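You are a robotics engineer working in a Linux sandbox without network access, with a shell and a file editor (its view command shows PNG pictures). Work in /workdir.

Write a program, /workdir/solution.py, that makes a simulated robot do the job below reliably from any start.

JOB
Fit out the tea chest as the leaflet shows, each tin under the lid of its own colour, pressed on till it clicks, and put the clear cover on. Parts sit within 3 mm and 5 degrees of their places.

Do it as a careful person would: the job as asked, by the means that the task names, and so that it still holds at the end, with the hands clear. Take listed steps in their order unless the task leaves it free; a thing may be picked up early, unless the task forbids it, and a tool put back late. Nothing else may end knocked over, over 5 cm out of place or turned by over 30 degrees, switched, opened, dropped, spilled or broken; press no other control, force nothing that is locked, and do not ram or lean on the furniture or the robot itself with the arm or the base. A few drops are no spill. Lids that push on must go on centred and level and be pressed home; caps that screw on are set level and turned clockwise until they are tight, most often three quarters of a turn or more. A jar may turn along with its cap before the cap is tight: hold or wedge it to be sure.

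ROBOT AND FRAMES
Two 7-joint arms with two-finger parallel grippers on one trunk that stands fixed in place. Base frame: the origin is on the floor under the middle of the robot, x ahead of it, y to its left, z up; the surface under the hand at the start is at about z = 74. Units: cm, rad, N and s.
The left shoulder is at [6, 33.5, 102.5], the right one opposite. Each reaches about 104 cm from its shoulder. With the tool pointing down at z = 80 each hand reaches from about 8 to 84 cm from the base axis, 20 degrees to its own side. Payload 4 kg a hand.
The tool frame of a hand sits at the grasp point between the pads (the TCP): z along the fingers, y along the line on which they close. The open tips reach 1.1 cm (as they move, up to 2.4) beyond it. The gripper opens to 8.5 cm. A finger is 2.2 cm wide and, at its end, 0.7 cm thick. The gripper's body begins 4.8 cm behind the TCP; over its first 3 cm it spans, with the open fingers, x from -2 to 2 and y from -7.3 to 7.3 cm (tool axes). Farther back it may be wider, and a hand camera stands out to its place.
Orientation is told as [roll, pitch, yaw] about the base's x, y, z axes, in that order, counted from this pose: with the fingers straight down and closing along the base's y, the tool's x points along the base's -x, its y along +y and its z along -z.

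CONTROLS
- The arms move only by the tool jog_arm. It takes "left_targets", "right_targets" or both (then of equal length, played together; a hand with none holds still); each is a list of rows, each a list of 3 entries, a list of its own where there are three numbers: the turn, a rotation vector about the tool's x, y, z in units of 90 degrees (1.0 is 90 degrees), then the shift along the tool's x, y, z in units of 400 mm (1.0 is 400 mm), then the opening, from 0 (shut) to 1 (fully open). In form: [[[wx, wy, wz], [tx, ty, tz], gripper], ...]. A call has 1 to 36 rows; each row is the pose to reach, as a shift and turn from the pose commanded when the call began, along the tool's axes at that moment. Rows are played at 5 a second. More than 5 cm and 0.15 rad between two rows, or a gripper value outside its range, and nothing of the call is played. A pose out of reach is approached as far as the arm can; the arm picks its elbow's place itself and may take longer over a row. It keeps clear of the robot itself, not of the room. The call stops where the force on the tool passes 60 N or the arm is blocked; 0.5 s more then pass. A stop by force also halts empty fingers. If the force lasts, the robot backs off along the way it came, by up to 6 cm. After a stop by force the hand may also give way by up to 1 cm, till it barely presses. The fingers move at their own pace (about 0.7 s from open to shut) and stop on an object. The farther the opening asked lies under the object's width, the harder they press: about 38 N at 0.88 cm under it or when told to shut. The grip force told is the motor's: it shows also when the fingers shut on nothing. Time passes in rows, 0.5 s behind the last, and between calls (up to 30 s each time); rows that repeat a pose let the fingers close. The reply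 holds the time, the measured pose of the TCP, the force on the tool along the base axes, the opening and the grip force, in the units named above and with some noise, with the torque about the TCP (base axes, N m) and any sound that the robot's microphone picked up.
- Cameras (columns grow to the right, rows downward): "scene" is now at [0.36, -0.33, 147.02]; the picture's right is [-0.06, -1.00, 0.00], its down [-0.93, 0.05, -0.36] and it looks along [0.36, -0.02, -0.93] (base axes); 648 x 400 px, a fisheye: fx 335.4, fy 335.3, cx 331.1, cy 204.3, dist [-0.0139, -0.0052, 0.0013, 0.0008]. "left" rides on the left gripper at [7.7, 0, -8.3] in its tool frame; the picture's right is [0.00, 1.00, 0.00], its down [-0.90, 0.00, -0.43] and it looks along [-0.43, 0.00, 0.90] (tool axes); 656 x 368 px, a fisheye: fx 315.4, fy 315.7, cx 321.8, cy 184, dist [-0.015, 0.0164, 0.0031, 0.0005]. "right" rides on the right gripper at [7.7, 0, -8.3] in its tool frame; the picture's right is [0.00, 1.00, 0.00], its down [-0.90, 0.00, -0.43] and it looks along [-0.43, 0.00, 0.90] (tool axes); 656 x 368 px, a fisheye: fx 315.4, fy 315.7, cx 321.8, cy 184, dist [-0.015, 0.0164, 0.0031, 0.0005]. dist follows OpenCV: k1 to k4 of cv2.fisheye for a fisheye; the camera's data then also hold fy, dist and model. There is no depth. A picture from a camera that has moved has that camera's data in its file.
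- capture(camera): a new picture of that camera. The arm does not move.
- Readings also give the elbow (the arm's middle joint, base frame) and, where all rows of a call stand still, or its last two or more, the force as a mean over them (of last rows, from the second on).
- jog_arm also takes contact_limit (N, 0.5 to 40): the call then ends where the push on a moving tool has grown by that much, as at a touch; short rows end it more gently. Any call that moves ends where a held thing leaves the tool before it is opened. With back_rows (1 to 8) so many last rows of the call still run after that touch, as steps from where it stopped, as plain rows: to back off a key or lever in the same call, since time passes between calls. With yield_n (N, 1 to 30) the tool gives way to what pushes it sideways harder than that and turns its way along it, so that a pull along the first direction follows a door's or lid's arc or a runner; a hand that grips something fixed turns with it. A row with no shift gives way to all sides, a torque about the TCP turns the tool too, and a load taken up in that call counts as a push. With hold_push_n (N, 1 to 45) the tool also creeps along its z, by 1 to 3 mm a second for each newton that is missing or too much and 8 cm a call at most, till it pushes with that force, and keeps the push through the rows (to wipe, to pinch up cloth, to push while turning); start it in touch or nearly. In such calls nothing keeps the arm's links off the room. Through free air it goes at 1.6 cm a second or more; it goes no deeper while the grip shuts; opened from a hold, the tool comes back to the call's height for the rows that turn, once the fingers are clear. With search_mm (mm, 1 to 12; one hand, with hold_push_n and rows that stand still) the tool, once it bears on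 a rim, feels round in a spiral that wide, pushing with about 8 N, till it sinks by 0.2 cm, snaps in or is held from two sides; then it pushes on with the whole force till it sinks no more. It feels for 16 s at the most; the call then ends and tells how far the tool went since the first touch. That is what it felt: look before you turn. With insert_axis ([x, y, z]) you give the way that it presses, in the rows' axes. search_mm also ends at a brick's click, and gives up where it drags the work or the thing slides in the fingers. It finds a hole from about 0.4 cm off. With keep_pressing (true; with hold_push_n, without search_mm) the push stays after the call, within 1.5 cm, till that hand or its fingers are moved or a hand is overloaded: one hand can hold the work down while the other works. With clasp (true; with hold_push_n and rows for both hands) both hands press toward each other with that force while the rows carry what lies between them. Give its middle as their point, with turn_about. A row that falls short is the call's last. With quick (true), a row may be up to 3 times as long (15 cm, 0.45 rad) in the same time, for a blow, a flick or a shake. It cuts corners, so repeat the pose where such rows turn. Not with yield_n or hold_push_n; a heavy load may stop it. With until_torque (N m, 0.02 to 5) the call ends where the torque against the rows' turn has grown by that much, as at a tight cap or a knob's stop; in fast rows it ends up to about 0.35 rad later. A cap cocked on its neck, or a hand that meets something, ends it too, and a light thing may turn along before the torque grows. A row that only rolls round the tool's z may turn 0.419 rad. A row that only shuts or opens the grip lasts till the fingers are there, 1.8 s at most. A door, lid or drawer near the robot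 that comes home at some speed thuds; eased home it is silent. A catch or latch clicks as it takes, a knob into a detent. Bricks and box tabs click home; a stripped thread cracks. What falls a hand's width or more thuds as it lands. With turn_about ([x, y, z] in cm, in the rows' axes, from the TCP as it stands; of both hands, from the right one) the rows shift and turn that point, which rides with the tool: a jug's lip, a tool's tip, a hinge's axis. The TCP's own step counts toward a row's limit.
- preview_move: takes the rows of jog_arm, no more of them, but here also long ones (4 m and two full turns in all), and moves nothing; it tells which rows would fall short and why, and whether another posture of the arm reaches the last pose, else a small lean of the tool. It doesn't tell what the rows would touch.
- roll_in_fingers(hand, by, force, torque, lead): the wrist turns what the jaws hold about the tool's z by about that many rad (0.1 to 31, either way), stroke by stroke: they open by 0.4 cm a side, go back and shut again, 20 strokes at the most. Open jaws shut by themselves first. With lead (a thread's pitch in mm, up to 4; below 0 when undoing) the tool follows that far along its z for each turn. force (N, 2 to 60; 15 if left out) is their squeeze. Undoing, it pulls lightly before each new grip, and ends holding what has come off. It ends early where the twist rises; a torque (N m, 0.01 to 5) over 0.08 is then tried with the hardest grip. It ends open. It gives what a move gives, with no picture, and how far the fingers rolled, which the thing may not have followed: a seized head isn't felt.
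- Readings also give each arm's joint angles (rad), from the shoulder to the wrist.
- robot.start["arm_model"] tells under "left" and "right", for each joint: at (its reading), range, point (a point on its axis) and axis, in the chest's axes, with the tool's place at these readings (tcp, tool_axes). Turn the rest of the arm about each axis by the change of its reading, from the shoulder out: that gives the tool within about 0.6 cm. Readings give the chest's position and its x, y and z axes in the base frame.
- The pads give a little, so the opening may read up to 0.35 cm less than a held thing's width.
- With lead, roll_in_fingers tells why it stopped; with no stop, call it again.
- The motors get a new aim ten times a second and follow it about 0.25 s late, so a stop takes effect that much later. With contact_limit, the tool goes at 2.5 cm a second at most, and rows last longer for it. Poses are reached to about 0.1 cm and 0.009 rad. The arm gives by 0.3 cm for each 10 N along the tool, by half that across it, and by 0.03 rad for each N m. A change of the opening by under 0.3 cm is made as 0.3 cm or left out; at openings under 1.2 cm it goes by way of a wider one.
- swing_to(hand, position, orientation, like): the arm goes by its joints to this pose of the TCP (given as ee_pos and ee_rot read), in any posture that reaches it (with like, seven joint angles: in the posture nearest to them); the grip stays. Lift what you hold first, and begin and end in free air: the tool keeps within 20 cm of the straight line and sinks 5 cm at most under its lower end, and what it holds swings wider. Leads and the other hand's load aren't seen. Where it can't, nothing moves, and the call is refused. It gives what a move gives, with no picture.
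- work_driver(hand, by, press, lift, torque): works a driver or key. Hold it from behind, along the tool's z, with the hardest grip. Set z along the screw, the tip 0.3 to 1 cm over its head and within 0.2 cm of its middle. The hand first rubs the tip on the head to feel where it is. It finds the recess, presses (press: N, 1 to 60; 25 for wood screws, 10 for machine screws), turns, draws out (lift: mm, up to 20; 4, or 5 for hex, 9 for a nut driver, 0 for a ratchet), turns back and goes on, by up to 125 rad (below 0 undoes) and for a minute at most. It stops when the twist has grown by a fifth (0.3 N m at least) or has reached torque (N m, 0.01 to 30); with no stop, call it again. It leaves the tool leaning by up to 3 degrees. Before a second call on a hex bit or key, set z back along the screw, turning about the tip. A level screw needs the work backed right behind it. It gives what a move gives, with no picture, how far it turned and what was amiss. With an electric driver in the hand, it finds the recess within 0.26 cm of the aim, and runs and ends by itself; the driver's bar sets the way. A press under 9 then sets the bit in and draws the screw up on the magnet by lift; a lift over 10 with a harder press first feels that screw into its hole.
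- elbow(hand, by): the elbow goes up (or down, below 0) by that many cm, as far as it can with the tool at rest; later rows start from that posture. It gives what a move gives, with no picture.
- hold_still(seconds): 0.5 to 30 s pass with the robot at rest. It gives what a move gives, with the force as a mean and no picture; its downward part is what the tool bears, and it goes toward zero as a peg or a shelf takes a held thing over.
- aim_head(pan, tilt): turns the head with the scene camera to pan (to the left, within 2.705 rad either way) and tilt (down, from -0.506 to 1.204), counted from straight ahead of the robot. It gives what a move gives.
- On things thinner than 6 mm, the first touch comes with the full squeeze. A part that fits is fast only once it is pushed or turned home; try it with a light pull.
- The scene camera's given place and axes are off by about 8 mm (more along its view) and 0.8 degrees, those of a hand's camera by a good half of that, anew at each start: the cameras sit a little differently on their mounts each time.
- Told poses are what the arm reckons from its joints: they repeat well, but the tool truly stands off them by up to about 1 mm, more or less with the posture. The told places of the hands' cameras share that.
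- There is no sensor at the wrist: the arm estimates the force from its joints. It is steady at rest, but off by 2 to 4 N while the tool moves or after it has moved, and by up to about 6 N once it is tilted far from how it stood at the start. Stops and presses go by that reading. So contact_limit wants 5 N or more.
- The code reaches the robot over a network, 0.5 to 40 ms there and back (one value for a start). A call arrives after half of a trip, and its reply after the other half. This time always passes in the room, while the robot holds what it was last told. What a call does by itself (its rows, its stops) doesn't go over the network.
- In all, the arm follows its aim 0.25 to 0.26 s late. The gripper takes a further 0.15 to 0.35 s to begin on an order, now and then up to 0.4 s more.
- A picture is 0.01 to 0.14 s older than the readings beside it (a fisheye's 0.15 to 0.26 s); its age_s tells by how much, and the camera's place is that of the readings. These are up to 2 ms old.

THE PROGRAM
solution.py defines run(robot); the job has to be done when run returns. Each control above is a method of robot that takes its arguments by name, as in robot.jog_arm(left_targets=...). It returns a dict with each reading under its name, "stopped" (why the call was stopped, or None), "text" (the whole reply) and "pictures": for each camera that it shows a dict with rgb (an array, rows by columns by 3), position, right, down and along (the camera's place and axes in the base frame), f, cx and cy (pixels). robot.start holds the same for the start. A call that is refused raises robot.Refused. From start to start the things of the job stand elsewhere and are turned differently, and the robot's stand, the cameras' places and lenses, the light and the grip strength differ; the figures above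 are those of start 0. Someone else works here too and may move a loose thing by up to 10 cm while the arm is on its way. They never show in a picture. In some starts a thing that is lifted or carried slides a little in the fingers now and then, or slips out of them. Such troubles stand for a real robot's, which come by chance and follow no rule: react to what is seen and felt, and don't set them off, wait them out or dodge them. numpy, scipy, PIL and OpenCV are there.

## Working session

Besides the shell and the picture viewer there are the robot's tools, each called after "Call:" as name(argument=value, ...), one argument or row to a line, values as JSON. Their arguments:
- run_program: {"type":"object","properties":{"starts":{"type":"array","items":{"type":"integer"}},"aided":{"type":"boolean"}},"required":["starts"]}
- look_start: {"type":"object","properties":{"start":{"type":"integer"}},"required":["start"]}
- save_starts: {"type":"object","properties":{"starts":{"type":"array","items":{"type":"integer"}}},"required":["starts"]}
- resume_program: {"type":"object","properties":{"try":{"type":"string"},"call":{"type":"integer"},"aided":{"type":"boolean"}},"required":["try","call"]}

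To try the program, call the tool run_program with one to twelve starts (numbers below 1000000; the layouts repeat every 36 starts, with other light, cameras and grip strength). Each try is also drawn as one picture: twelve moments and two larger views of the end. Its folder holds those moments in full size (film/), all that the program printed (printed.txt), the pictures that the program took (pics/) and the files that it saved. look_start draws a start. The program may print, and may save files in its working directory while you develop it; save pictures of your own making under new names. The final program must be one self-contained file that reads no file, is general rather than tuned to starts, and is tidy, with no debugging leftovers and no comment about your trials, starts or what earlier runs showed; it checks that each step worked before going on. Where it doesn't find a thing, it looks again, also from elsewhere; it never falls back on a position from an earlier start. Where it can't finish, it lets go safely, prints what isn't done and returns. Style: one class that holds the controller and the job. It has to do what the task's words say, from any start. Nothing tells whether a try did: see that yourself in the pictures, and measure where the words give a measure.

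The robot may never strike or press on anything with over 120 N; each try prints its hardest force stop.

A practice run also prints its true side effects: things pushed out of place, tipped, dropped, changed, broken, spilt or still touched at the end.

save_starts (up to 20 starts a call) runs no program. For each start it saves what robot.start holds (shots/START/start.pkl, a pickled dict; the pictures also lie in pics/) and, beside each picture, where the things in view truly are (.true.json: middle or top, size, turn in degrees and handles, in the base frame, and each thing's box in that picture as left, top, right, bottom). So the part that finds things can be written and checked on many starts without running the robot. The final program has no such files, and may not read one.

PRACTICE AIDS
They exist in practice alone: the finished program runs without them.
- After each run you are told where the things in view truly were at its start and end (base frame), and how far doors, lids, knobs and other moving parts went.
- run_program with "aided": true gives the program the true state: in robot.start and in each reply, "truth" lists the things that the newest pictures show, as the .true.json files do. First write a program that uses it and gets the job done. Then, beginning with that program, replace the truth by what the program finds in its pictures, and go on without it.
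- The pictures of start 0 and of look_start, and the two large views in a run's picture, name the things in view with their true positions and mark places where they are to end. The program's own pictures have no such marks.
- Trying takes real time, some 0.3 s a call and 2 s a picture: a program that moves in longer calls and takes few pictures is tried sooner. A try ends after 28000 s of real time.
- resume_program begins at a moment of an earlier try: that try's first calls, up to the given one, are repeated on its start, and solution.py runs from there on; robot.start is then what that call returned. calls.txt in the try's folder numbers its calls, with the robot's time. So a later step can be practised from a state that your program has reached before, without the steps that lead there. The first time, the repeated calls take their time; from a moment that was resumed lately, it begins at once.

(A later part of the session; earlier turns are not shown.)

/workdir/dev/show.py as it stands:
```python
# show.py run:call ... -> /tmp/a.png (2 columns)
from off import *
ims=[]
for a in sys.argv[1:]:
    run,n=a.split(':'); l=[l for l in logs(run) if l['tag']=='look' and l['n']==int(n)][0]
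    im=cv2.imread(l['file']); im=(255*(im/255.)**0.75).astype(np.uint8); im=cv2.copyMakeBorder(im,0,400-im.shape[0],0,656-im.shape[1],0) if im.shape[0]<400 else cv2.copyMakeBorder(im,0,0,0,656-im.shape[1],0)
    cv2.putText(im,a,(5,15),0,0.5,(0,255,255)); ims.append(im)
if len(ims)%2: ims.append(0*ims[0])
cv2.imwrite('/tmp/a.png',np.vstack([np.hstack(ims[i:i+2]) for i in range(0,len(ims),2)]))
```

Call:
run_program(
  starts=[41,15,16,17,18,19,20,21,22,23],
  aided=true,
)

```text
start 41: the program ran to its end; ended at 411 s after 211 calls; force stops 0; side effects: none; picture: runs/025_start41/film.png
truly, at the start (base frame, cm): tea chest middle [57.5, 2.0, 76.1], turned -90.0 degrees; short divider middle [66.0, 32.0, 77.5], turned -90.0 degrees; short divider middle [69.0, 32.0, 77.5], turned -90.0 degrees; short divider middle [72.0, 32.0, 77.5], turned -90.0 degrees; long divider middle [75.0, 32.0, 77.5], turned -90.0 degrees; red tea tin middle [62.7, 51.5, 76.6], turned 27.0 degrees; green tea tin middle [42.2, 14.6, 76.6], turned -139.0 degrees; yellow tea tin middle [40.7, 42.4, 76.6], turned -76.0 degrees; blue tea tin middle [84.8, 38.9, 76.6], turned 132.0 degrees; white tea tin middle [53.2, 31.8, 76.6], turned 19.0 degrees; purple tea tin middle [61.2, 20.3, 76.6], turned -81.0 degrees; tea scoop middle [70.8, 2.3, 75.1], turned -26.0 degrees; clear chest cover middle [80.0, -40.4, 77.0], turned -2.0 degrees; red tin lid middle [45.0, -46.5, 74.6], turned -10.0 degrees; green tin lid middle [57.9, -29.5, 74.6], turned 41.0 degrees; yellow tin lid middle [44.1, 1.9, 74.6], turned -87.0 degrees
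truly, at the end (base frame, cm): tea chest middle [57.5, 2.0, 76.1], turned -90.0 degrees; short divider middle [57.5, 7.5, 76.4], turned 180.0 degrees; short divider middle [57.6, 1.0, 76.4], turned -180.0 degrees; short divider middle [57.5, -5.4, 76.4], turned 180.0 degrees; long divider middle [57.6, 3.9, 77.3], turned -90.0 degrees; red tea tin middle [62.7, 51.5, 76.6], turned 27.0 degrees; green tea tin middle [42.2, 14.6, 76.6], turned -139.0 degrees; yellow tea tin middle [40.7, 42.4, 76.6], turned -76.0 degrees; blue tea tin middle [84.8, 38.9, 76.6], turned 132.0 degrees; white tea tin middle [53.2, 31.8, 76.6], turned 19.0 degrees; purple tea tin middle [61.2, 20.3, 76.6], turned -81.0 degrees; tea scoop middle [70.8, 2.3, 75.1], turned -26.0 degrees; clear chest cover middle [80.0, -40.4, 77.0], turned -2.0 degrees; red tin lid middle [45.0, -46.5, 74.6], turned -10.0 degrees; green tin lid middle [57.9, -29.5, 74.6], turned 41.0 degrees; yellow tin lid middle [44.1, 1.9, 74.6], turned -87.0 degrees
Stopped: the long divider is not to be found
Not done: long divider, red tin, green tin, yellow tin, blue tin, white tin, purple tin, red lid, green lid, yellow lid, blue lid, white lid, purple lid, scoop, cover
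calls 211 cpu 103 robot time 410.6

start 15: the program ran to its end; ended at 653 s after 378 calls; force stops 0; side effects: none; picture: runs/025_start15/film.png
truly, at the start (base frame, cm): tea chest middle [57.2, 0.5, 76.1], turned -90.0 degrees; short divider middle [66.7, 31.8, 77.5], turned -87.0 degrees; short divider middle [69.7, 32.0, 77.5], turned -87.0 degrees; short divider middle [72.7, 32.2, 77.5], turned -87.0 degrees; long divider middle [75.7, 32.3, 77.5], turned -87.0 degrees; red tea tin middle [51.7, 44.8, 76.6], turned -28.0 degrees; green tea tin middle [47.9, 31.6, 76.6], turned 13.0 degrees; yellow tea tin middle [75.0, 49.2, 76.6], turned -130.0 degrees; blue tea tin middle [35.2, 23.5, 76.6], turned 4.0 degrees; white tea tin middle [48.6, 20.3, 76.6], turned -111.0 degrees; purple tea tin middle [58.4, 32.8, 76.6], turned 42.0 degrees; tea scoop middle [61.4, 20.5, 75.1], turned -70.0 degrees; clear chest cover middle [78.6, -37.6, 77.0], turned 122.0 degrees; red tin lid middle [50.7, -44.2, 74.6], turned 44.0 degrees; green tin lid middle [54.7, -34.7, 74.6], turned 100.0 degrees; yellow tin lid middle [72.5, -13.3, 74.6], turned -106.0 degrees
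truly, at the end (base frame, cm): tea chest middle [57.2, 0.5, 76.1], turned -90.0 degrees; short divider middle [57.3, 6.0, 76.4], turned 180.0 degrees; short divider middle [57.2, -0.5, 76.4], turned 180.0 degrees; short divider middle [57.2, -7.0, 76.4], turned 180.0 degrees; long divider middle [57.2, 2.2, 76.4], turned -90.0 degrees; red tea tin middle [60.5, 9.4, 77.3], turned -73.0 degrees; green tea tin middle [60.6, 2.9, 77.3], turned -23.0 degrees; yellow tea tin middle [60.5, -3.7, 77.3], turned 180.0 degrees; blue tea tin middle [54.0, 9.2, 77.3], turned 0.0 degrees; white tea tin middle [54.1, 2.8, 77.3], turned -124.0 degrees; purple tea tin middle [54.1, -3.7, 77.3], turned 6.0 degrees; tea scoop middle [57.1, -9.7, 75.8], turned -90.0 degrees; clear chest cover middle [57.2, 0.5, 79.8], turned 89.0 degrees; red tin lid middle [60.5, 9.4, 79.6], turned 91.0 degrees; green tin lid middle [60.6, 2.9, 79.6], turned 131.0 degrees; yellow tin lid middle [60.5, -3.7, 79.6], turned -122.0 degrees
The tea chest is fitted out.
calls 378 cpu 51 robot time 653.1

start 16: the program ran to its end; ended at 675 s after 372 calls; force stops 0; side effects: none; picture: runs/025_start16/film.png
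truly, at the start (base frame, cm): tea chest middle [59.1, 1.9, 76.1], turned -92.0 degrees; short divider middle [63.3, 35.6, 77.5], turned -73.0 degrees; short divider middle [66.2, 36.5, 77.5], turned -73.0 degrees; short divider middle [69.1, 37.4, 77.5], turned -73.0 degrees; long divider middle [71.9, 38.3, 77.5], turned -73.0 degrees; red tea tin middle [41.7, 35.8, 76.6], turned 43.0 degrees; green tea tin middle [37.2, 20.8, 76.6], turned -25.0 degrees; yellow tea tin middle [55.1, 39.4, 76.6], turned -28.0 degrees; blue tea tin middle [51.1, 22.4, 76.6], turned -134.0 degrees; white tea tin middle [50.2, 31.0, 76.6], turned 88.0 degrees; purple tea tin middle [60.7, 51.8, 76.6], turned 9.0 degrees; tea scoop middle [72.6, 8.3, 75.1], turned -24.0 degrees; clear chest cover middle [77.1, -36.3, 77.0], turned -53.0 degrees; red tin lid middle [55.6, -31.9, 74.6], turned 77.0 degrees; green tin lid middle [53.6, -45.8, 74.6], turned -178.0 degrees; yellow tin lid middle [40.6, -14.2, 74.6], turned -151.0 degrees
truly, at the end (base frame, cm): tea chest middle [59.1, 1.9, 76.1], turned -92.0 degrees; short divider middle [59.3, 7.4, 76.4], turned 178.0 degrees; short divider middle [59.1, 0.9, 76.4], turned 178.0 degrees; short divider middle [58.9, -5.6, 76.4], turned 178.0 degrees; long divider middle [59.1, 3.7, 76.4], turned -92.0 degrees; red tea tin middle [62.7, 10.7, 77.3], turned 25.0 degrees; green tea tin middle [62.5, 4.1, 77.3], turned -23.0 degrees; yellow tea tin middle [62.3, -2.4, 77.3], turned -73.0 degrees; blue tea tin middle [56.2, 10.8, 77.3], turned -139.0 degrees; white tea tin middle [56.0, 4.3, 77.3], turned 65.0 degrees; purple tea tin middle [55.8, -2.3, 77.3], turned -38.0 degrees; tea scoop middle [58.7, -8.4, 75.8], turned -92.0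 degrees; clear chest cover middle [59.2, 1.8, 79.8], turned -92.0 degrees; red tin lid middle [62.7, 10.7, 79.6], turned 104.0 degrees; green tin lid middle [62.5, 4.1, 79.6], turned -126.0 degrees; yellow tin lid middle [62.3, -2.4, 79.6], turned -152.0 degrees
The tea chest is fitted out.
calls 372 cpu 54 robot time 675.5

start 17: the program ran to its end; ended at 709 s after 400 calls; force stops 0; side effects: none; picture: runs/025_start17/film.png
truly, at the start (base frame, cm): tea chest middle [57.3, -7.8, 76.1], turned -87.0 degrees; short divider middle [66.0, 22.0, 77.5], turned -90.0 degrees; short divider middle [69.0, 22.0, 77.5], turned -90.0 degrees; short divider middle [72.0, 22.0, 77.5], turned -90.0 degrees; long divider middle [75.0, 22.0, 77.5], turned -90.0 degrees; red tea tin middle [57.6, 28.2, 76.6], turned 165.0 degrees; green tea tin middle [43.8, 30.6, 76.6], turned -50.0 degrees; yellow tea tin middle [35.3, 5.0, 76.6], turned -178.0 degrees; blue tea tin middle [52.2, 41.4, 76.6], turned -53.0 degrees; white tea tin middle [50.0, 16.3, 76.6], turned -59.0 degrees; purple tea tin middle [64.3, 37.1, 76.6], turned -146.0 degrees; tea scoop middle [72.4, -5.4, 75.1], turned 178.0 degrees; clear chest cover middle [75.1, -47.0, 77.0], turned -92.0 degrees; red tin lid middle [37.8, -15.6, 74.6], turned 48.0 degrees; green tin lid middle [71.7, -25.1, 74.6], turned 89.0 degrees; yellow tin lid middle [42.4, 3.8, 74.6], turned 87.0 degrees
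truly, at the end (base frame, cm): tea chest middle [57.3, -7.8, 76.1], turned -87.0 degrees; short divider middle [57.0, -2.3, 76.4], turned -177.0 degrees; short divider middle [57.3, -8.7, 76.4], turned -177.0 degrees; short divider middle [57.6, -15.2, 76.4], turned -177.0 degrees; long divider middle [57.1, -6.0, 76.4], turned -87.0 degrees; red tea tin middle [60.1, 1.3, 77.3], turned 149.0 degrees; green tea tin middle [60.5, -5.3, 77.3], turned -79.0 degrees; yellow tea tin middle [60.9, -11.8, 77.3], turned 154.0 degrees; blue tea tin middle [53.6, 1.0, 77.3], turned -94.0 degrees; white tea tin middle [54.0, -5.5, 77.3], turned -71.0 degrees; purple tea tin middle [54.3, -12.2, 77.3], turned -179.0 degrees; tea scoop middle [57.7, -18.0, 75.8], turned -87.0 degrees; clear chest cover middle [57.4, -7.8, 79.8], turned -87.0 degrees; red tin lid middle [60.1, 1.3, 79.6], turned 53.0 degrees; green tin lid middle [60.5, -5.3, 79.6], turned 73.0 degrees; yellow tin lid middle [60.9, -11.8, 79.6], turned 94.0 degrees
The tea chest is fitted out.
calls 400 cpu 63 robot time 709.3

start 18: the program ran to its end; ended at 776 s after 435 calls; force stops 0; side effects: none; picture: runs/025_start18/film.png
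truly, at the start (base frame, cm): tea chest middle [57.5, 2.0, 76.1], turned -90.0 degrees; short divider middle [59.7, 33.4, 77.5], turned -84.0 degrees; short divider middle [62.7, 33.7, 77.5], turned -84.0 degrees; short divider middle [65.7, 34.0, 77.5], turned -84.0 degrees; long divider middle [68.7, 34.4, 77.5], turned -84.0 degrees; red tea tin middle [33.3, 42.1, 76.6], turned -41.0 degrees; green tea tin middle [40.6, 2.7, 76.6], turned -29.0 degrees; yellow tea tin middle [29.4, 14.1, 76.6], turned 61.0 degrees; blue tea tin middle [41.1, 24.6, 76.6], turned 51.0 degrees; white tea tin middle [54.0, 21.0, 76.6], turned 14.0 degrees; purple tea tin middle [51.7, 37.4, 76.6], turned -90.0 degrees; tea scoop middle [70.3, 3.8, 75.1], turned -165.0 degrees; clear chest cover middle [73.1, -42.4, 77.0], turned -174.0 degrees; red tin lid middle [51.8, -26.7, 74.6], turned -64.0 degrees; green tin lid middle [44.0, -47.9, 74.6], turned 145.0 degrees; yellow tin lid middle [57.6, -16.6, 74.6], turned 89.0 degrees
truly, at the end (base frame, cm): tea chest middle [57.4, 1.4, 76.1], turned -91.0 degrees; short divider middle [57.5, 6.9, 76.4], turned 179.0 degrees; short divider middle [57.5, 0.4, 76.4], turned 179.0 degrees; short divider middle [57.3, -6.1, 76.4], turned 179.0 degrees; long divider middle [57.5, 3.2, 76.4], turned -91.0 degrees; green tea tin middle [60.7, 3.7, 77.3], turned -25.0 degrees; yellow tea tin middle [60.7, -2.7, 77.3], turned 63.0 degrees; blue tea tin middle [54.5, 10.3, 77.3], turned 45.0 degrees; white tea tin middle [54.3, 3.7, 77.3], turned -4.0 degrees; purple tea tin middle [54.2, -2.7, 77.3], turned -121.0 degrees; tea scoop middle [57.3, -8.6, 75.8], turned -93.0 degrees; clear chest cover middle [57.4, 1.3, 79.8], turned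 -91.0 degrees; red tin lid middle [61.0, 10.3, 79.6], turned -34.0 degrees; green tin lid middle [60.7, 3.7, 79.6], turned -164.0 degrees; yellow tin lid middle [60.7, -2.7, 79.6], turned 69.0 degrees; blue tin lid middle [54.5, 10.3, 79.6], turned -175.0 degrees
The tea chest is fitted out.
calls 435 cpu 58 robot time 775.9

start 19: the program ran to its end; ended at 685 s after 396 calls; force stops 0; side effects: none; picture: runs/025_start19/film.png
truly, at the start (base frame, cm): tea chest middle [58.2, 13.8, 76.1], turned -88.0 degrees; short divider middle [66.0, 42.0, 77.5], turned -90.0 degrees; short divider middle [69.0, 42.0, 77.5], turned -90.0 degrees; short divider middle [72.0, 42.0, 77.5], turned -90.0 degrees; long divider middle [75.0, 42.0, 77.5], turned -90.0 degrees; red tea tin middle [42.4, 23.1, 76.6], turned 89.0 degrees; green tea tin middle [52.6, 44.2, 76.6], turned 118.0 degrees; yellow tea tin middle [61.3, 57.3, 76.6], turned -130.0 degrees; blue tea tin middle [33.6, 50.7, 76.6], turned -37.0 degrees; white tea tin middle [57.6, 32.9, 76.6], turned -85.0 degrees; purple tea tin middle [32.8, 39.5, 76.6], turned 60.0 degrees; tea scoop middle [39.7, 5.8, 75.1], turned -74.0 degrees; clear chest cover middle [77.8, -25.1, 77.0], turned -179.0 degrees; red tin lid middle [43.1, -13.0, 74.6], turned 98.0 degrees; green tin lid middle [58.3, -28.3, 74.6], turned 175.0 degrees; yellow tin lid middle [40.3, -30.3, 74.6], turned -127.0 degrees
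truly, at the end (base frame, cm): tea chest middle [58.2, 13.8, 76.1], turned -88.0 degrees; short divider middle [58.0, 19.3, 76.4], turned -178.0 degrees; short divider middle [58.2, 12.8, 76.4], turned -178.0 degrees; short divider middle [58.4, 6.3, 76.4], turned -178.0 degrees; long divider middle [58.2, 15.5, 76.4], turned -88.0 degrees; red tea tin middle [61.2, 22.7, 77.3], turned 85.0 degrees; green tea tin middle [61.4, 16.2, 77.3], turned 87.0 degrees; yellow tea tin middle [61.6, 9.8, 77.3], turned -175.0 degrees; blue tea tin middle [54.8, 22.6, 77.3], turned -85.0 degrees; white tea tin middle [54.8, 16.0, 77.3], turned -109.0 degrees; purple tea tin middle [55.2, 9.6, 77.3], turned 17.0 degrees; tea scoop middle [58.3, 3.6, 75.8], turned -88.0 degrees; clear chest cover middle [58.3, 13.7, 79.8], turned -88.0 degrees; red tin lid middle [61.2, 22.7, 79.6], turned 131.0 degrees; green tin lid middle [61.4, 16.2, 79.6], turned -157.0 degrees; yellow tin lid middle [61.7, 9.8, 79.7], turned -97.0 degrees
The tea chest is fitted out.
calls 396 cpu 54 robot time 684.6

start 20: the program ran to its end; ended at 661 s after 380 calls; force stops 0; side effects: none; picture: runs/025_start20/film.png
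truly, at the start (base frame, cm): tea chest middle [50.5, 8.9, 76.1], turned -3.0 degrees; short divider middle [64.4, 37.0, 77.5], turned -100.0 degrees; short divider middle [67.4, 36.5, 77.5], turned -100.0 degrees; short divider middle [70.3, 36.0, 77.5], turned -100.0 degrees; long divider middle [73.3, 35.5, 77.5], turned -100.0 degrees; red tea tin middle [71.7, 13.0, 76.6], turned -153.0 degrees; green tea tin middle [76.8, 51.8, 76.6], turned -142.0 degrees; yellow tea tin middle [46.9, 27.3, 76.6], turned 2.0 degrees; blue tea tin middle [66.3, 23.6, 76.6], turned 97.0 degrees; white tea tin middle [56.3, 25.5, 76.6], turned 71.0 degrees; purple tea tin middle [32.8, 31.2, 76.6], turned 114.0 degrees; tea scoop middle [61.9, -9.6, 75.1], turned -26.0 degrees; clear chest cover middle [76.6, -35.1, 77.0], turned -42.0 degrees; red tin lid middle [43.5, -15.2, 74.6], turned 67.0 degrees; green tin lid middle [52.8, -33.8, 74.6], turned 96.0 degrees; yellow tin lid middle [48.6, -5.7, 74.6], turned -142.0 degrees
truly, at the end (base frame, cm): tea chest middle [50.5, 8.9, 76.1], turned -3.0 degrees; short divider middle [44.9, 9.2, 76.4], turned -92.0 degrees; short divider middle [51.4, 9.0, 76.4], turned -93.0 degrees; short divider middle [57.9, 8.6, 76.4], turned -92.0 degrees; long divider middle [48.6, 9.0, 76.4], turned -2.0 degrees; red tea tin middle [41.9, 12.6, 77.3], turned -162.0 degrees; yellow tea tin middle [54.8, 12.1, 77.3], turned -17.0 degrees; blue tea tin middle [41.6, 6.0, 77.3], turned 67.0 degrees; white tea tin middle [48.0, 5.8, 77.3], turned 36.0 degrees; purple tea tin middle [54.5, 5.6, 77.3], turned 80.0 degrees; tea scoop middle [60.7, 8.3, 75.8], turned -2.0 degrees; clear chest cover middle [50.4, 9.0, 79.8], turned -3.0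 degrees; red tin lid middle [41.9, 12.6, 79.6], turned 86.0 degrees; green tin lid middle [48.3, 12.2, 79.6], turned 146.0 degrees; yellow tin lid middle [54.8, 12.1, 79.6], turned -147.0 degrees; blue tin lid middle [41.6, 6.0, 79.6], turned 177.0 degrees
The tea chest is fitted out.
calls 380 cpu 53 robot time 660.7

start 21: the program ran to its end; ended at 653 s after 362 calls; force stops 0; side effects: none; picture: runs/025_start21/film.png
truly, at the start (base frame, cm): tea chest middle [43.0, 12.9, 76.1], turned 77.0 degrees; short divider middle [65.6, 46.2, 77.5], turned -90.0 degrees; short divider middle [68.6, 46.2, 77.5], turned -90.0 degrees; short divider middle [71.6, 46.2, 77.5], turned -90.0 degrees; long divider middle [74.6, 46.2, 77.5], turned -90.0 degrees; red tea tin middle [53.1, 47.8, 76.6], turned -175.0 degrees; green tea tin middle [64.2, 62.1, 76.6], turned -35.0 degrees; yellow tea tin middle [38.4, 33.1, 76.6], turned 68.0 degrees; blue tea tin middle [34.9, 49.6, 76.6], turned -143.0 degrees; white tea tin middle [50.8, 37.7, 76.6], turned -114.0 degrees; purple tea tin middle [68.9, 33.1, 76.6], turned 157.0 degrees; tea scoop middle [67.8, 16.3, 75.1], turned 34.0 degrees; clear chest cover middle [84.8, -24.8, 77.0], turned -111.0 degrees; red tin lid middle [59.6, 0.7, 74.6], turned -51.0 degrees; green tin lid middle [50.1, -20.4, 74.6], turned 175.0 degrees; yellow tin lid middle [68.8, -1.1, 74.6], turned -3.0 degrees
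truly, at the end (base frame, cm): tea chest middle [43.1, 12.9, 76.1], turned 77.0 degrees; short divider middle [41.7, 7.4, 76.4], turned 166.0 degrees; short divider middle [43.3, 13.8, 76.4], turned 167.0 degrees; short divider middle [44.8, 20.1, 76.4], turned 167.0 degrees; long divider middle [42.7, 11.1, 76.4], turned 77.0 degrees; red tea tin middle [38.0, 5.1, 77.3], turned 137.0 degrees; green tea tin middle [39.5, 11.4, 77.3], turned -80.0 degrees; yellow tea tin middle [41.0, 17.8, 77.3], turned 50.0 degrees; blue tea tin middle [44.3, 3.5, 77.3], turned 149.0 degrees; white tea tin middle [45.7, 9.8, 77.3], turned -141.0 degrees; purple tea tin middle [47.3, 16.3, 77.3], turned 134.0 degrees; tea scoop middle [45.5, 22.8, 75.8], turned 76.0 degrees; clear chest cover middle [43.1, 12.9, 79.8], turned -104.0 degrees; red tin lid middle [38.0, 5.1, 79.6], turned -51.0 degrees; green tin lid middle [39.5, 11.4, 79.6], turned -158.0 degrees; yellow tin lid middle [41.0, 17.8, 79.6], turned 24.0 degrees
The tea chest is fitted out.
calls 362 cpu 54 robot time 652.6

start 22: the program ran to its end; ended at 660 s after 387 calls; force stops 0; side effects: none; picture: runs/025_start22/film.png
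truly, at the start (base frame, cm): tea chest middle [57.5, 7.0, 76.1], turned -90.0 degrees; short divider middle [65.3, 38.0, 77.5], turned -92.0 degrees; short divider middle [68.3, 38.0, 77.5], turned -92.0 degrees; short divider middle [71.3, 37.9, 77.5], turned -92.0 degrees; long divider middle [74.3, 37.8, 77.5], turned -92.0 degrees; red tea tin middle [66.0, 25.9, 76.6], turned 81.0 degrees; green tea tin middle [48.1, 34.3, 76.6], turned -113.0 degrees; yellow tea tin middle [82.7, 38.2, 76.6], turned 108.0 degrees; blue tea tin middle [43.3, 11.4, 76.6], turned 105.0 degrees; white tea tin middle [46.9, 57.0, 76.6], turned 177.0 degrees; purple tea tin middle [57.8, 39.1, 76.6], turned -66.0 degrees; tea scoop middle [71.7, 12.9, 75.1], turned -145.0 degrees; clear chest cover middle [78.7, -35.5, 77.0], turned 162.0 degrees; red tin lid middle [29.4, -24.0, 74.6], turned 28.0 degrees; green tin lid middle [64.9, -12.5, 74.6], turned 129.0 degrees; yellow tin lid middle [54.0, -12.8, 74.6], turned 123.0 degrees
truly, at the end (base frame, cm): tea chest middle [57.5, 7.0, 76.1], turned -90.0 degrees; short divider middle [57.6, 12.6, 76.4], turned -180.0 degrees; short divider middle [57.5, 6.1, 76.4], turned 180.0 degrees; short divider middle [57.5, -0.4, 76.4], turned 180.0 degrees; long divider middle [57.5, 9.0, 76.4], turned -90.0 degrees; red tea tin middle [60.9, 15.8, 77.3], turned 67.0 degrees; green tea tin middle [60.8, 9.4, 77.3], turned -139.0 degrees; yellow tea tin middle [60.9, 2.9, 77.3], turned 19.0 degrees; blue tea tin middle [54.3, 15.9, 77.3], turned 111.0 degrees; white tea tin middle [54.3, 9.5, 77.3], turned 114.0 degrees; purple tea tin middle [54.3, 2.8, 77.3], turned -109.0 degrees; tea scoop middle [57.4, -3.3, 75.8], turned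 -90.0 degrees; clear chest cover middle [57.6, 7.0, 79.8], turned -90.0 degrees; red tin lid middle [60.9, 15.8, 79.6], turned 78.0 degrees; green tin lid middle [60.8, 9.4, 79.6], turned 113.0 degrees; yellow tin lid middle [60.9, 2.9, 79.6], turned 121.0 degrees
The tea chest is fitted out.
calls 387 cpu 51 robot time 659.6

start 23: the program ran to its end; ended at 661 s after 372 calls; force stops 0; side effects: none; picture: runs/025_start23/film.png
truly, at the start (base frame, cm): tea chest middle [57.5, 2.0, 76.1], turned -90.0 degrees; short divider middle [56.9, 34.8, 77.5], turned -90.0 degrees; short divider middle [59.9, 34.8, 77.5], turned -90.0 degrees; short divider middle [62.9, 34.8, 77.5], turned -90.0 degrees; long divider middle [65.9, 34.8, 77.5], turned -90.0 degrees; red tea tin middle [70.7, 17.2, 76.6], turned -26.0 degrees; green tea tin middle [41.0, 26.6, 76.6], turned -69.0 degrees; yellow tea tin middle [50.5, 33.2, 76.6], turned -9.0 degrees; blue tea tin middle [56.4, 21.4, 76.6], turned -77.0 degrees; white tea tin middle [39.2, 36.2, 76.6], turned 136.0 degrees; purple tea tin middle [50.9, 47.8, 76.6], turned 142.0 degrees; tea scoop middle [72.8, 4.6, 75.1], turned 135.0 degrees; clear chest cover middle [83.8, -33.3, 77.0], turned 74.0 degrees; red tin lid middle [40.1, -6.3, 74.6], turned 104.0 degrees; green tin lid middle [39.8, -40.8, 74.6], turned 149.0 degrees; yellow tin lid middle [44.4, 3.2, 74.6], turned -166.0 degrees
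truly, at the end (base frame, cm): tea chest middle [57.5, 2.0, 76.1], turned -90.0 degrees; short divider middle [57.5, 7.6, 76.4], turned -180.0 degrees; short divider middle [57.5, 1.1, 76.4], turned -180.0 degrees; short divider middle [57.5, -5.4, 76.4], turned -180.0 degrees; long divider middle [57.5, 3.9, 76.4], turned -90.0 degrees; red tea tin middle [60.9, 11.0, 77.3], turned -33.0 degrees; green tea tin middle [60.9, 4.4, 77.3], turned -92.0 degrees; yellow tea tin middle [60.8, -2.2, 77.3], turned -48.0 degrees; blue tea tin middle [54.3, 10.9, 77.3], turned -83.0 degrees; white tea tin middle [54.3, 4.3, 77.3], turned 102.0 degrees; purple tea tin middle [54.3, -2.1, 77.3], turned 87.0 degrees; tea scoop middle [57.6, -8.2, 75.8], turned -90.0 degrees; clear chest cover middle [57.5, 2.0, 79.8], turned 90.0 degrees; red tin lid middle [60.9, 11.0, 79.6], turned 108.0 degrees; green tin lid middle [60.9, 4.4, 79.6], turned -157.0 degrees; yellow tin lid middle [60.8, -2.2, 79.6], turned 173.0 degrees
The tea chest is fitted out.
calls 372 cpu 52 robot time 660.5
```

```bash
cd /workdir; dev/sum.sh $(ls runs | grep ^025); grep -n "=== long" -A 130 runs/025_start41/log.txt | cut -c1-200 | grep -v "fit chest" | grep -v "survey" | head -120
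```

```text
#### 025_start15
  yellow tin@123 L6 .18/.09; red lid@199 L6 .27/.08; inspect@351 L4 .09/.17/.03/.09/.13/.13/.08
#### 025_start16
  purple tin@170 L8 .24/.09; scoop@326 L5 .13; inspect@346 L4 .09/.05/.07/.12/.04/.12/.12
#### 025_start17
   LOST purple tin call 193 at (57.89 5.97 92.14 | -26.2 0.0 -179.9)
   FOUND purple tin call 201 tilt 0 (58.07 10.98 74.00 | -39.2 0.0 0.0) err[-0.03  0.18  0.  ]
  blue tin@140 L6 .25/.09; purple tin@185 L10 .16; purple lid@322 L6 .21/.05; scoop@354 L5 .09; inspect@373 L4 .07/.09/.10/.11/.12/.06/.10
#### 025_start18
   MISSED green tin call 118
  green tin@107 L10 .18/.06; scoop@339 L10 .21/.22/.21/.26; inspect@380 L4 .15/.05/.13/.14/.12/.12/.22; scoop@388 L8 .21/.27/.24/.21
#### 025_start19
  green lid@207 L8 .21/.17/.02; yellow lid@252 L6 .15; white lid@297 L6 .17/.07; purple lid@329 L5 .12; inspect@370 L4 .01/.02/.15/.14/.05/.14/.11
#### 025_start20
  purple tin@172 L6 .21/.02; white lid@281 L8 .18/.04; inspect@355 L4 .12/.07/.11/.15/.03/.09/.14
#### 025_start21
   MISSED green tin call 115
  green tin@108 L6 .10; inspect@335 L4 .14/.14/.16/.11/.06/.13/.05
#### 025_start22
  green lid@207 L6 .20/.08; blue lid@260 L6 .22/.02; white lid@292 L6 .21/.15; inspect@361 L4 .14/.07/.12/.02/.15/.09/.13
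#### 025_start23
  white tin@155 L6 .25/.12; scoop@322 L6 .18/.16; inspect@346 L4 .12/.12/.12/.04/.05/.03/.17
#### 025_start41
   Stopped: the long divider is not to be found
  long@74 L52 None/None/None/None/None
164:=== long divider (call 74)
165-    plan long divider left cost 1.1 pick (75.03 32.04 80.14 | -90.2 -0.0 0.0)
166-  [75] t150 approach>travel 18  L [75.24 30.8  89.87] [0.002, 0.3, -1.574] F[-3.0, -1.6, -1.1] w8.52 g0.0
167-  [76] look left (approach)
168-    search rack 0.95 (70.60 32.12 74.00 | -90.2 0.0 0.0)
169-    fit long divider 1.00 (75.02 32.02 75.80 | -90.1 -0.0 0.0) err[0.02 0.02 0.  ] -0.1deg
170-    fit long divider 1.00 (75.02 32.02 75.80 | -90.1 -0.0 0.0) err[0.02 0.02 0.  ] -0.1deg
171-    search blue tin 0.97 (84.88 39.12 74.00 | -158.5 0.0 0.0) err[0.08 0.22 0.  ]
172-    fit blue tin 1.00 (84.80 38.93 74.00 | -158.5 -0.0 0.0) err[-0.    0.03  0.  ]
173-    fit blue tin 1.00 (84.80 38.93 74.00 | -158.5 -0.0 0.0) err[-0.    0.03  0.  ]
174-    search purple tin 0.08 (53.40 31.92 74.00 | 8.7 -0.0 0.0) err[-7.8  11.62  0.  ]
175-    plan long divider left cost 1.1 pick (75.02 32.02 80.14 | -90.1 -0.0 0.0)
176-  [77] t153 grab>travel 6  L [75.07 32.02 82.87] [-0.003, 0.002, -1.576] F[-2.1, -0.3, 0.5] w1.88 g0.0
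177-  [78] t155 grab>move 6 {'contact_limit': 10} L [74.99 32.05 80.06] [0.003, 0.002, -1.567] F[-2.0, -1.1, 0.2] w1.88 g0.1
178-  [79] t157 grab>set_opening 2  L [75.   32.05 80.09] [0.003, 0.002, -1.567] F[-2.2, -1.1, 0.2] w0.48 g32.2
179-  [80] t158 pick>move 3  L [75.01 32.06 82.09] [0.003, 0.003, -1.567] F[-1.6, -1.0, 0.6] w0.48 g32.0
180-  [81] t162 line_up>travel 17  L [57.52  3.85 85.15] [-0.002, -0.005, -1.575] F[-2.6, 0.0, 0.5] w0.48 g32.7
181-  [82] look left (line_up)
184-  [83] t163 lower>move 2  L [57.45  3.97 84.07] [0.0, 0.004, -1.574] F[-2.1, 0.0, -0.4] w0.48 g32.7
185-  [84] t170 place>lower 35 {'contact_limit': 8} L [57.66  4.02 79.83] [0.0, -0.012, -1.562] F[-0.9, -1.2, 0.0] w0.48 g31.8  !! stopped in row 35 (left hand): touch
186-  [85] t172 release>set_opening 2  L [57.66  4.01 79.83] [0.0, -0.003, -1.57] F[-1.8, -0.5, -0.5] w1.48 g0.0
187-  [86] t173 release>move 3  L [57.56  4.02 83.36] [0.002, -0.003, -1.572] F[-2.0, -1.0, 0.3] w1.48 g0.0
188-  [87] t174 look_at>travel 6  L [52.77  2.36 86.8 ] [0.003, 0.298, -1.567] F[-3.6, -2.9, 0.5] w8.52 g0.0
189-  [88] look left (look_at)
190-  [89] t176 look_at>travel 6  L [62.73  2.43 86.65] [-0.004, 0.3, -1.571] F[-1.9, -2.1, 1.7] w8.52 g0.0
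191-  [90] look left (look_at)
194-    fit long divider 0.51 (57.51 3.81 75.08 | -90.9 -0.0 0.0) err[-0.09 -0.09 -0.52] -0.9deg truetilt 5 shift (0.00 0.00 0.00 | 0.0 -0.0 0.0)
195-    fit long divider 0.36 (57.52 3.80 75.10 | -91.0 -0.0 0.0) err[-0.08 -0.1  -0.5 ] -1.0deg truetilt 5 shift (0.00 0.00 0.00 | 0.0 -0.0 0.0)
196-    offset long divider None (-1.85 0.00 0.75 | 0.0 -0.0 0.0)
197-  [91] t178 look_at>travel 6  L [52.78  2.48 87.74] [-0.004, 0.3, -1.571] F[-3.0, -2.9, -0.9] w8.52 g0.1
198-  [92] look left (look_at)
199-  [93] t180 look_at>travel 6  L [62.69  2.45 87.81] [0.005, 0.302, -1.569] F[-3.0, -1.3, 0.8] w8.52 g0.0
200-  [94] look left (look_at)
203-    fit long divider 0.50 (57.56 3.82 75.17 | -90.9 -0.0 0.0) err[-0.04 -0.08 -0.43] -0.9deg truetilt 5 shift (0.00 0.00 0.00 | 0.0 -0.0 0.0)
204-    fit long divider 0.30 (57.56 3.81 75.17 | -90.9 -0.0 0.0) err[-0.04 -0.09 -0.43] -0.9deg truetilt 5 shift (0.00 0.00 0.00 | 0.0 -0.0 0.0)
205-    offset long divider None (-1.85 0.00 0.75 | 0.0 -0.0 0.0)
206-  [95] t182 look_at>travel 6  L [52.78  2.67 88.7 ] [-0.004, 0.298, -1.571] F[-3.0, -1.7, 0.7] w8.52 g0.0
207-  [96] look left (look_at)
208-  [97] t184 look_at>travel 6  L [62.82  2.63 88.77] [0.0, 0.3, -1.569] F[-1.7, -1.7, 0.8] w8.52 g0.0
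209-  [98] look left (look_at)
212-    fit long divider 0.54 (57.57 3.78 75.19 | -90.8 -0.0 0.0) err[-0.03 -0.12 -0.41] -0.8deg truetilt 5 shift (0.00 0.00 0.00 | 0.0 -0.0 0.0)
213-    fit long divider 0.26 (57.58 3.77 75.23 | -90.8 -0.0 0.0) err[-0.02 -0.13 -0.37] -0.8deg truetilt 5 shift (0.00 0.00 0.00 | 0.0 -0.0 0.0)
214-    offset long divider None (-1.85 0.00 0.75 | 0.0 -0.0 0.0)
215-  [99] t186 look_at>travel 6  L [52.69  2.82 89.7 ] [0.0, 0.298, -1.569] F[-1.7, -1.5, -0.4] w8.52 g0.0
216-  [100] look left (look_at)
217-  [101] t187 look_at>travel 6  L [62.71  2.8  89.8 ] [0.0, 0.3, -1.569] F[-2.0, -2.3, 0.1] w8.52 g0.1
218-  [102] look left (look_at)
221-    fit long divider 0.51 (57.57 3.78 75.26 | -90.7 -0.0 0.0) err[-0.03 -0.12 -0.34] -0.7deg truetilt 5 shift (0.00 0.00 0.00 | 0.0 -0.0 0.0)
222-    fit long divider 0.30 (57.58 3.77 75.32 | -90.8 -0.0 0.0) err[-0.02 -0.13 -0.28] -0.8deg truetilt 5 shift (0.00 0.00 0.00 | 0.0 -0.0 0.0)
223-    offset long divider None (-1.85 0.00 0.75 | 0.0 -0.0 0.0)
224-  [103] t189 look_at>travel 6  L [52.75  2.93 90.64] [0.002, 0.305, -1.567] F[-2.2, -0.4, 0.4] w8.52 g0.1
225-  [104] look left (look_at)
226-  [105] t191 look_at>travel 6  L [62.74  2.9  90.66] [0.005, 0.298, -1.567] F[-2.8, -1.4, -0.1] w8.52 g0.1
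227-  [106] look left (look_at)
230-    fit long divider 0.51 (57.58 3.76 75.27 | -90.6 -0.0 0.0) err[-0.02 -0.14 -0.33] -0.6deg truetilt 5 shift (0.00 0.00 0.00 | 0.0 -0.0 0.0)
231-    fit long divider 0.31 (57.57 3.76 75.25 | -90.7 -0.0 0.0) err[-0.03 -0.14 -0.35] -0.7deg truetilt 5 shift (0.00 0.00 0.00 | 0.0 -0.0 0.0)
232-    offset long divider None (-1.85 0.00 0.75 | 0.0 -0.0 0.0)
241-    search green tin 0.97 (42.20 14.80 74.00 | -3.1 0.0 0.0) err[0.  0.2 0. ]
242-    fit green tin 1.00 (42.27 14.58 74.00 | -3.1 -0.0 0.0) err[ 0.07 -0.02  0.  ]
243-    fit green tin 1.00 (42.27 14.58 74.00 | -3.1 -0.0 0.0) err[ 0.07 -0.02  0.  ]
244-    search purple tin 0.33 (62.04 20.60 74.00 | -136.5 0.0 0.0) err[0.84 0.3  0.  ]
245-    search yellow lid 0.98 (43.92 2.12 74.00 | 46.8 -0.0 0.0) err[-0.18  0.22  0.05]
246-    fit yellow lid 0.84 (44.09 1.98 74.00 | 46.8 -0.0 0.0) err[-0.01  0.08  0.05]
247-    fit yellow lid 0.97 (44.10 1.98 74.00 | 46.8 -0.0 0.0) err[-0.    0.08  0.05]
248-    search_fallen long divider 0.23 (57.51 3.59 76.05 | -89.7 -4.0 -2.1) err[-0.03 -0.19  0.45] 0.3deg truetilt 5
249-  [115] t218 park>travel 24  L [41.07 50.97 97.14] [0.0, 0.003, 3.134] F[-1.1, -0.1, 1.0] w8.52 g0.1
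250-  [116] t219 find_fallen>head_views aim_head {'pan': 0, 'tilt': 1.0} L [41.07 50.97 97.14] [0.0, 0.003, 3.134] F[-1.1, -0.2, 1.0] w8.52 g0.0
251-  [117] t220 find_fallen>head_views hold_still {'seconds': 0.5} L [41.07 50.97 97.14] [0.0, 0.003, 3.134] F[-1.0, -0.1, 1.0] w8.52 g0.2
252-  [118] look scene (head_views)
253-  [119] t221 find_fallen>head_views aim_head {'pan': 0.3, 'tilt': 0.9} L [41.07 50.97 97.14] [0.0, 0.003, 3.134] F[-1.1, -0.2, 1.0] w8.52 g0.2
254-  [120] t222 find_fallen>head_views hold_still {'seconds': 0.5} L [41.07 50.97 97.14] [0.0, 0.003, 3.134] F[-1.2, -0.3, 1.0] w8.52 g0.0
255-  [121] look scene (head_views)
256-  [122] t223 find_fallen>head_views aim_head {'pan': -0.3, 'tilt': 0.9} L [41.07 50.97 97.14] [0.0, 0.003, 3.134] F[-1.4, -0.1, 0.9] w8.52 g0.0
257-  [123] t224 find_fallen>head_views hold_still {'seconds': 0.5} L [41.07 50.97 97.14] [0.0, 0.003, 3.134] F[-1.1, -0.1, 0.9] w8.52 g0.0
258-  [124] look scene (head_views)
259-  [125] t226 find_fallen>head_views aim_head {'pan': 0, 'tilt': 1.2} L [41.07 50.97 97.14] [0.0, 0.003, 3.134] F[-1.1, 0.0, 0.8] w8.52 g0.1
260-  [126] t227 find_fallen>head_views hold_still {'seconds': 0.5} L [41.08 50.97 97.14] [0.0, 0.003, 3.134] F[-1.3, -0.1, 0.9] w8.52 g0.1
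261-  [127] look scene (head_views)
262-    search_fallen long divider 0.44 (61.58 4.41 82.91 | -119.8 -28.4 -127.9) err[ 4.9  -0.59  4.69] -29.8deg truetilt 5
271-    search purple tin 0.85 (61.24 20.60 74.00 | -81.2 0.0 0.0) err[0.04 0.3  0.  ]
272-    fit purple tin 1.00 (61.16 20.44 74.00 | -81.2 -0.0 0.0) err[-0.04  0.14  0.  ]
273-    fit purple tin 1.00 (61.16 20.44 74.00 | -81.2 -0.0 0.0) err[-0.04  0.14  0.  ]
274-    search yellow lid 0.99 (43.92 2.16 74.00 | -22.5 0.0 0.0) err[-0.18  0.26  0.05]
275-    fit yellow lid 0.78 (44.02 1.93 74.00 | -22.5 -0.0 0.0) err[-0.08  0.03  0.05]
276-    fit yellow lid 0.94 (44.02 1.93 74.00 | -22.5 -0.0 0.0) err[-0.08  0.03  0.05]
277-    search_fallen long divider 0.26 (57.71 3.95 79.35 | 90.6 4.6 -170.6) err[-0.16 -0.08  0.38] 0.6deg truetilt 5
278-  [136] t263 park>travel 18  L [41.1  51.07 97.09] [0.002, -0.007, -3.14] F[-2.7, -0.9, -0.5] w8.52 g0.0
279-  [137] t264 find_fallen>head_views aim_head {'pan': 0, 'tilt': 1.0} L [41.11 51.07 97.09] [0.002, -0.007, -3.14] F[-2.6, -1.1, -0.5] w8.52 g0.2
280-  [138] t265 find_fallen>head_views hold_still {'seconds': 0.5} L [41.11 51.07 97.09] [0.002, -0.007, -3.14] F[-2.6, -1.0, -0.6] w8.52 g0.1
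281-  [139] look scene (head_views)
282-  [140] t266 find_fallen>head_views aim_head {'pan': 0.3, 'tilt': 0.9} L [41.11 51.07 97.09] [0.002, -0.007, -3.14] F[-2.6, -0.9, -0.5] w8.52 g0.0
283-  [141] t268 find_fallen>head_views hold_still {'seconds': 0.5} L [41.11 51.07 97.09] [0.002, -0.007, -3.14] F[-2.6, -1.0, -0.5] w8.52 g0.1
284-  [142] look scene (head_views)
285-  [143] t269 find_fallen>head_views aim_head {'pan': -0.3, 'tilt': 0.9} L [41.11 51.07 97.09] [0.002, -0.007, -3.14] F[-2.6, -1.1, -0.5] w8.52 g0.0
286-  [144] t270 find_fallen>head_views hold_still {'seconds': 0.5} L [41.11 51.07 97.09] [0.002, -0.007, -3.14] F[-2.4, -1.0, -0.5] w8.52 g0.2
287-  [145] look scene (head_views)
288-  [146] t271 find_fallen>head_views aim_head {'pan': 0, 'tilt': 1.2} L [41.11 51.07 97.09] [0.002, -0.007, -3.14] F[-2.5, -1.0, -0.3] w8.52 g0.2
289-  [147] t272 find_fallen>head_views hold_still {'seconds': 0.5} L [41.11 51.07 97.09] [0.002, -0.007, -3.14] F[-2.4, -1.1, -0.5] w8.52 g0.0
290-  [148] look scene (head_views)
291-    search_fallen long divider 0.48 (65.28 5.64 78.88 | 117.3 -26.7 -47.2) err[6.81 0.71 2.61] 27.3deg truetilt 5
```

```bash
cd /workdir/dev; python3 show.py 025_start41:82 025_start41:88 025_start41:90 025_start41:110 025_start41:112 025_start41:114; grep -h -A1 "fit chest" ../runs/025_start41/log.txt | sed -n 1,60p | grep -n "fit chest" | tail -22 | cut -c1-120
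```

```text
17:    fit chest 0.98 (57.52 2.00 74.00 | -90.0 -0.0 0.0) err[ 0.02 -0.    0.  ] 0.0deg shift (0.00 0.00 0.00 | 0.0 -0.0
18:    fit chest 0.97 (57.52 2.00 74.00 | -89.9 -0.0 0.0) err[ 0.02 -0.    0.  ] 0.1deg shift (0.00 0.00 0.00 | 0.0 -0.0
21:    fit chest 0.96 (57.52 2.01 74.00 | -90.0 -0.0 0.0) err[0.02 0.01 0.  ] 0.0deg
22:    fit chest 0.96 (57.52 2.01 74.00 | -90.0 -0.0 0.0) err[0.02 0.01 0.  ] 0.0deg
25:    fit chest 0.97 (57.51 2.01 74.00 | -90.0 -0.0 0.0) err[0.01 0.01 0.  ] -0.0deg shift (0.00 0.00 0.00 | 0.0 -0.0 0
26:    fit chest 0.97 (57.51 2.01 74.00 | -90.0 -0.0 0.0) err[0.01 0.01 0.  ] -0.0deg shift (0.00 0.00 0.00 | 0.0 -0.0 0
29:    fit chest 0.96 (57.52 1.95 74.00 | -90.1 -0.0 0.0) err[ 0.02 -0.05  0.  ] -0.1deg
30:    fit chest 0.95 (57.52 1.95 74.00 | -90.1 -0.0 0.0) err[ 0.02 -0.05  0.  ] -0.1deg
33:    fit chest 0.98 (57.50 1.99 74.00 | -90.0 -0.0 0.0) err[-0.   -0.01  0.  ] -0.0deg shift (0.00 0.00 0.00 | 0.0 -0.
34:    fit chest 0.97 (57.50 1.99 74.00 | -90.0 -0.0 0.0) err[-0.   -0.01  0.  ] -0.0deg shift (0.00 0.00 0.00 | 0.0 -0.
37:    fit chest 0.96 (57.53 2.08 74.00 | -90.1 -0.0 0.0) err[0.03 0.08 0.  ] -0.1deg
38:    fit chest 0.96 (57.53 2.08 74.00 | -90.1 -0.0 0.0) err[0.03 0.08 0.  ] -0.1deg
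41:    fit chest 0.99 (57.53 2.00 74.00 | -90.0 -0.0 0.0) err[0.03 0.   0.  ] 0.0deg shift (0.00 0.00 0.00 | 0.0 -0.0 0.
42:    fit chest 0.98 (57.53 2.00 74.00 | -90.0 -0.0 0.0) err[0.03 0.   0.  ] 0.0deg shift (0.00 0.00 0.00 | 0.0 -0.0 0.
45:    fit chest 0.99 (57.54 2.00 74.00 | -90.0 -0.0 0.0) err[0.04 0.   0.  ] -0.0deg shift (0.00 0.00 0.00 | 0.0 -0.0 0
46:    fit chest 0.99 (57.54 2.00 74.00 | -90.0 -0.0 0.0) err[0.04 0.   0.  ] -0.0deg shift (0.00 0.00 0.00 | 0.0 -0.0 0
49:    fit chest 0.98 (57.52 2.01 74.00 | -90.0 -0.0 0.0) err[0.02 0.01 0.  ] -0.0deg shift (0.00 0.00 0.00 | 0.0 -0.0 0
50:    fit chest 0.87 (57.52 2.01 74.00 | -90.0 -0.0 0.0) err[0.02 0.01 0.  ] -0.0deg shift (0.00 0.00 0.00 | 0.0 -0.0 0
53:    fit chest 0.98 (57.53 2.00 74.00 | -90.0 -0.0 0.0) err[0.03 0.   0.  ] -0.0deg shift (0.00 0.00 0.00 | 0.0 -0.0 0
54:    fit chest 0.98 (57.52 2.00 74.00 | -90.0 -0.0 0.0) err[0.02 0.   0.  ] -0.0deg shift (0.00 0.00 0.00 | 0.0 -0.0 0
57:    fit chest 0.99 (57.51 1.98 74.00 | -90.0 -0.0 0.0) err[ 0.01 -0.02  0.  ] 0.0deg shift (0.00 0.00 0.00 | 0.0 -0.0
58:    fit chest 0.99 (57.51 1.98 74.00 | -90.0 -0.0 0.0) err[ 0.01 -0.02  0.  ] 0.0deg shift (0.00 0.00 0.00 | 0.0 -0.0
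```

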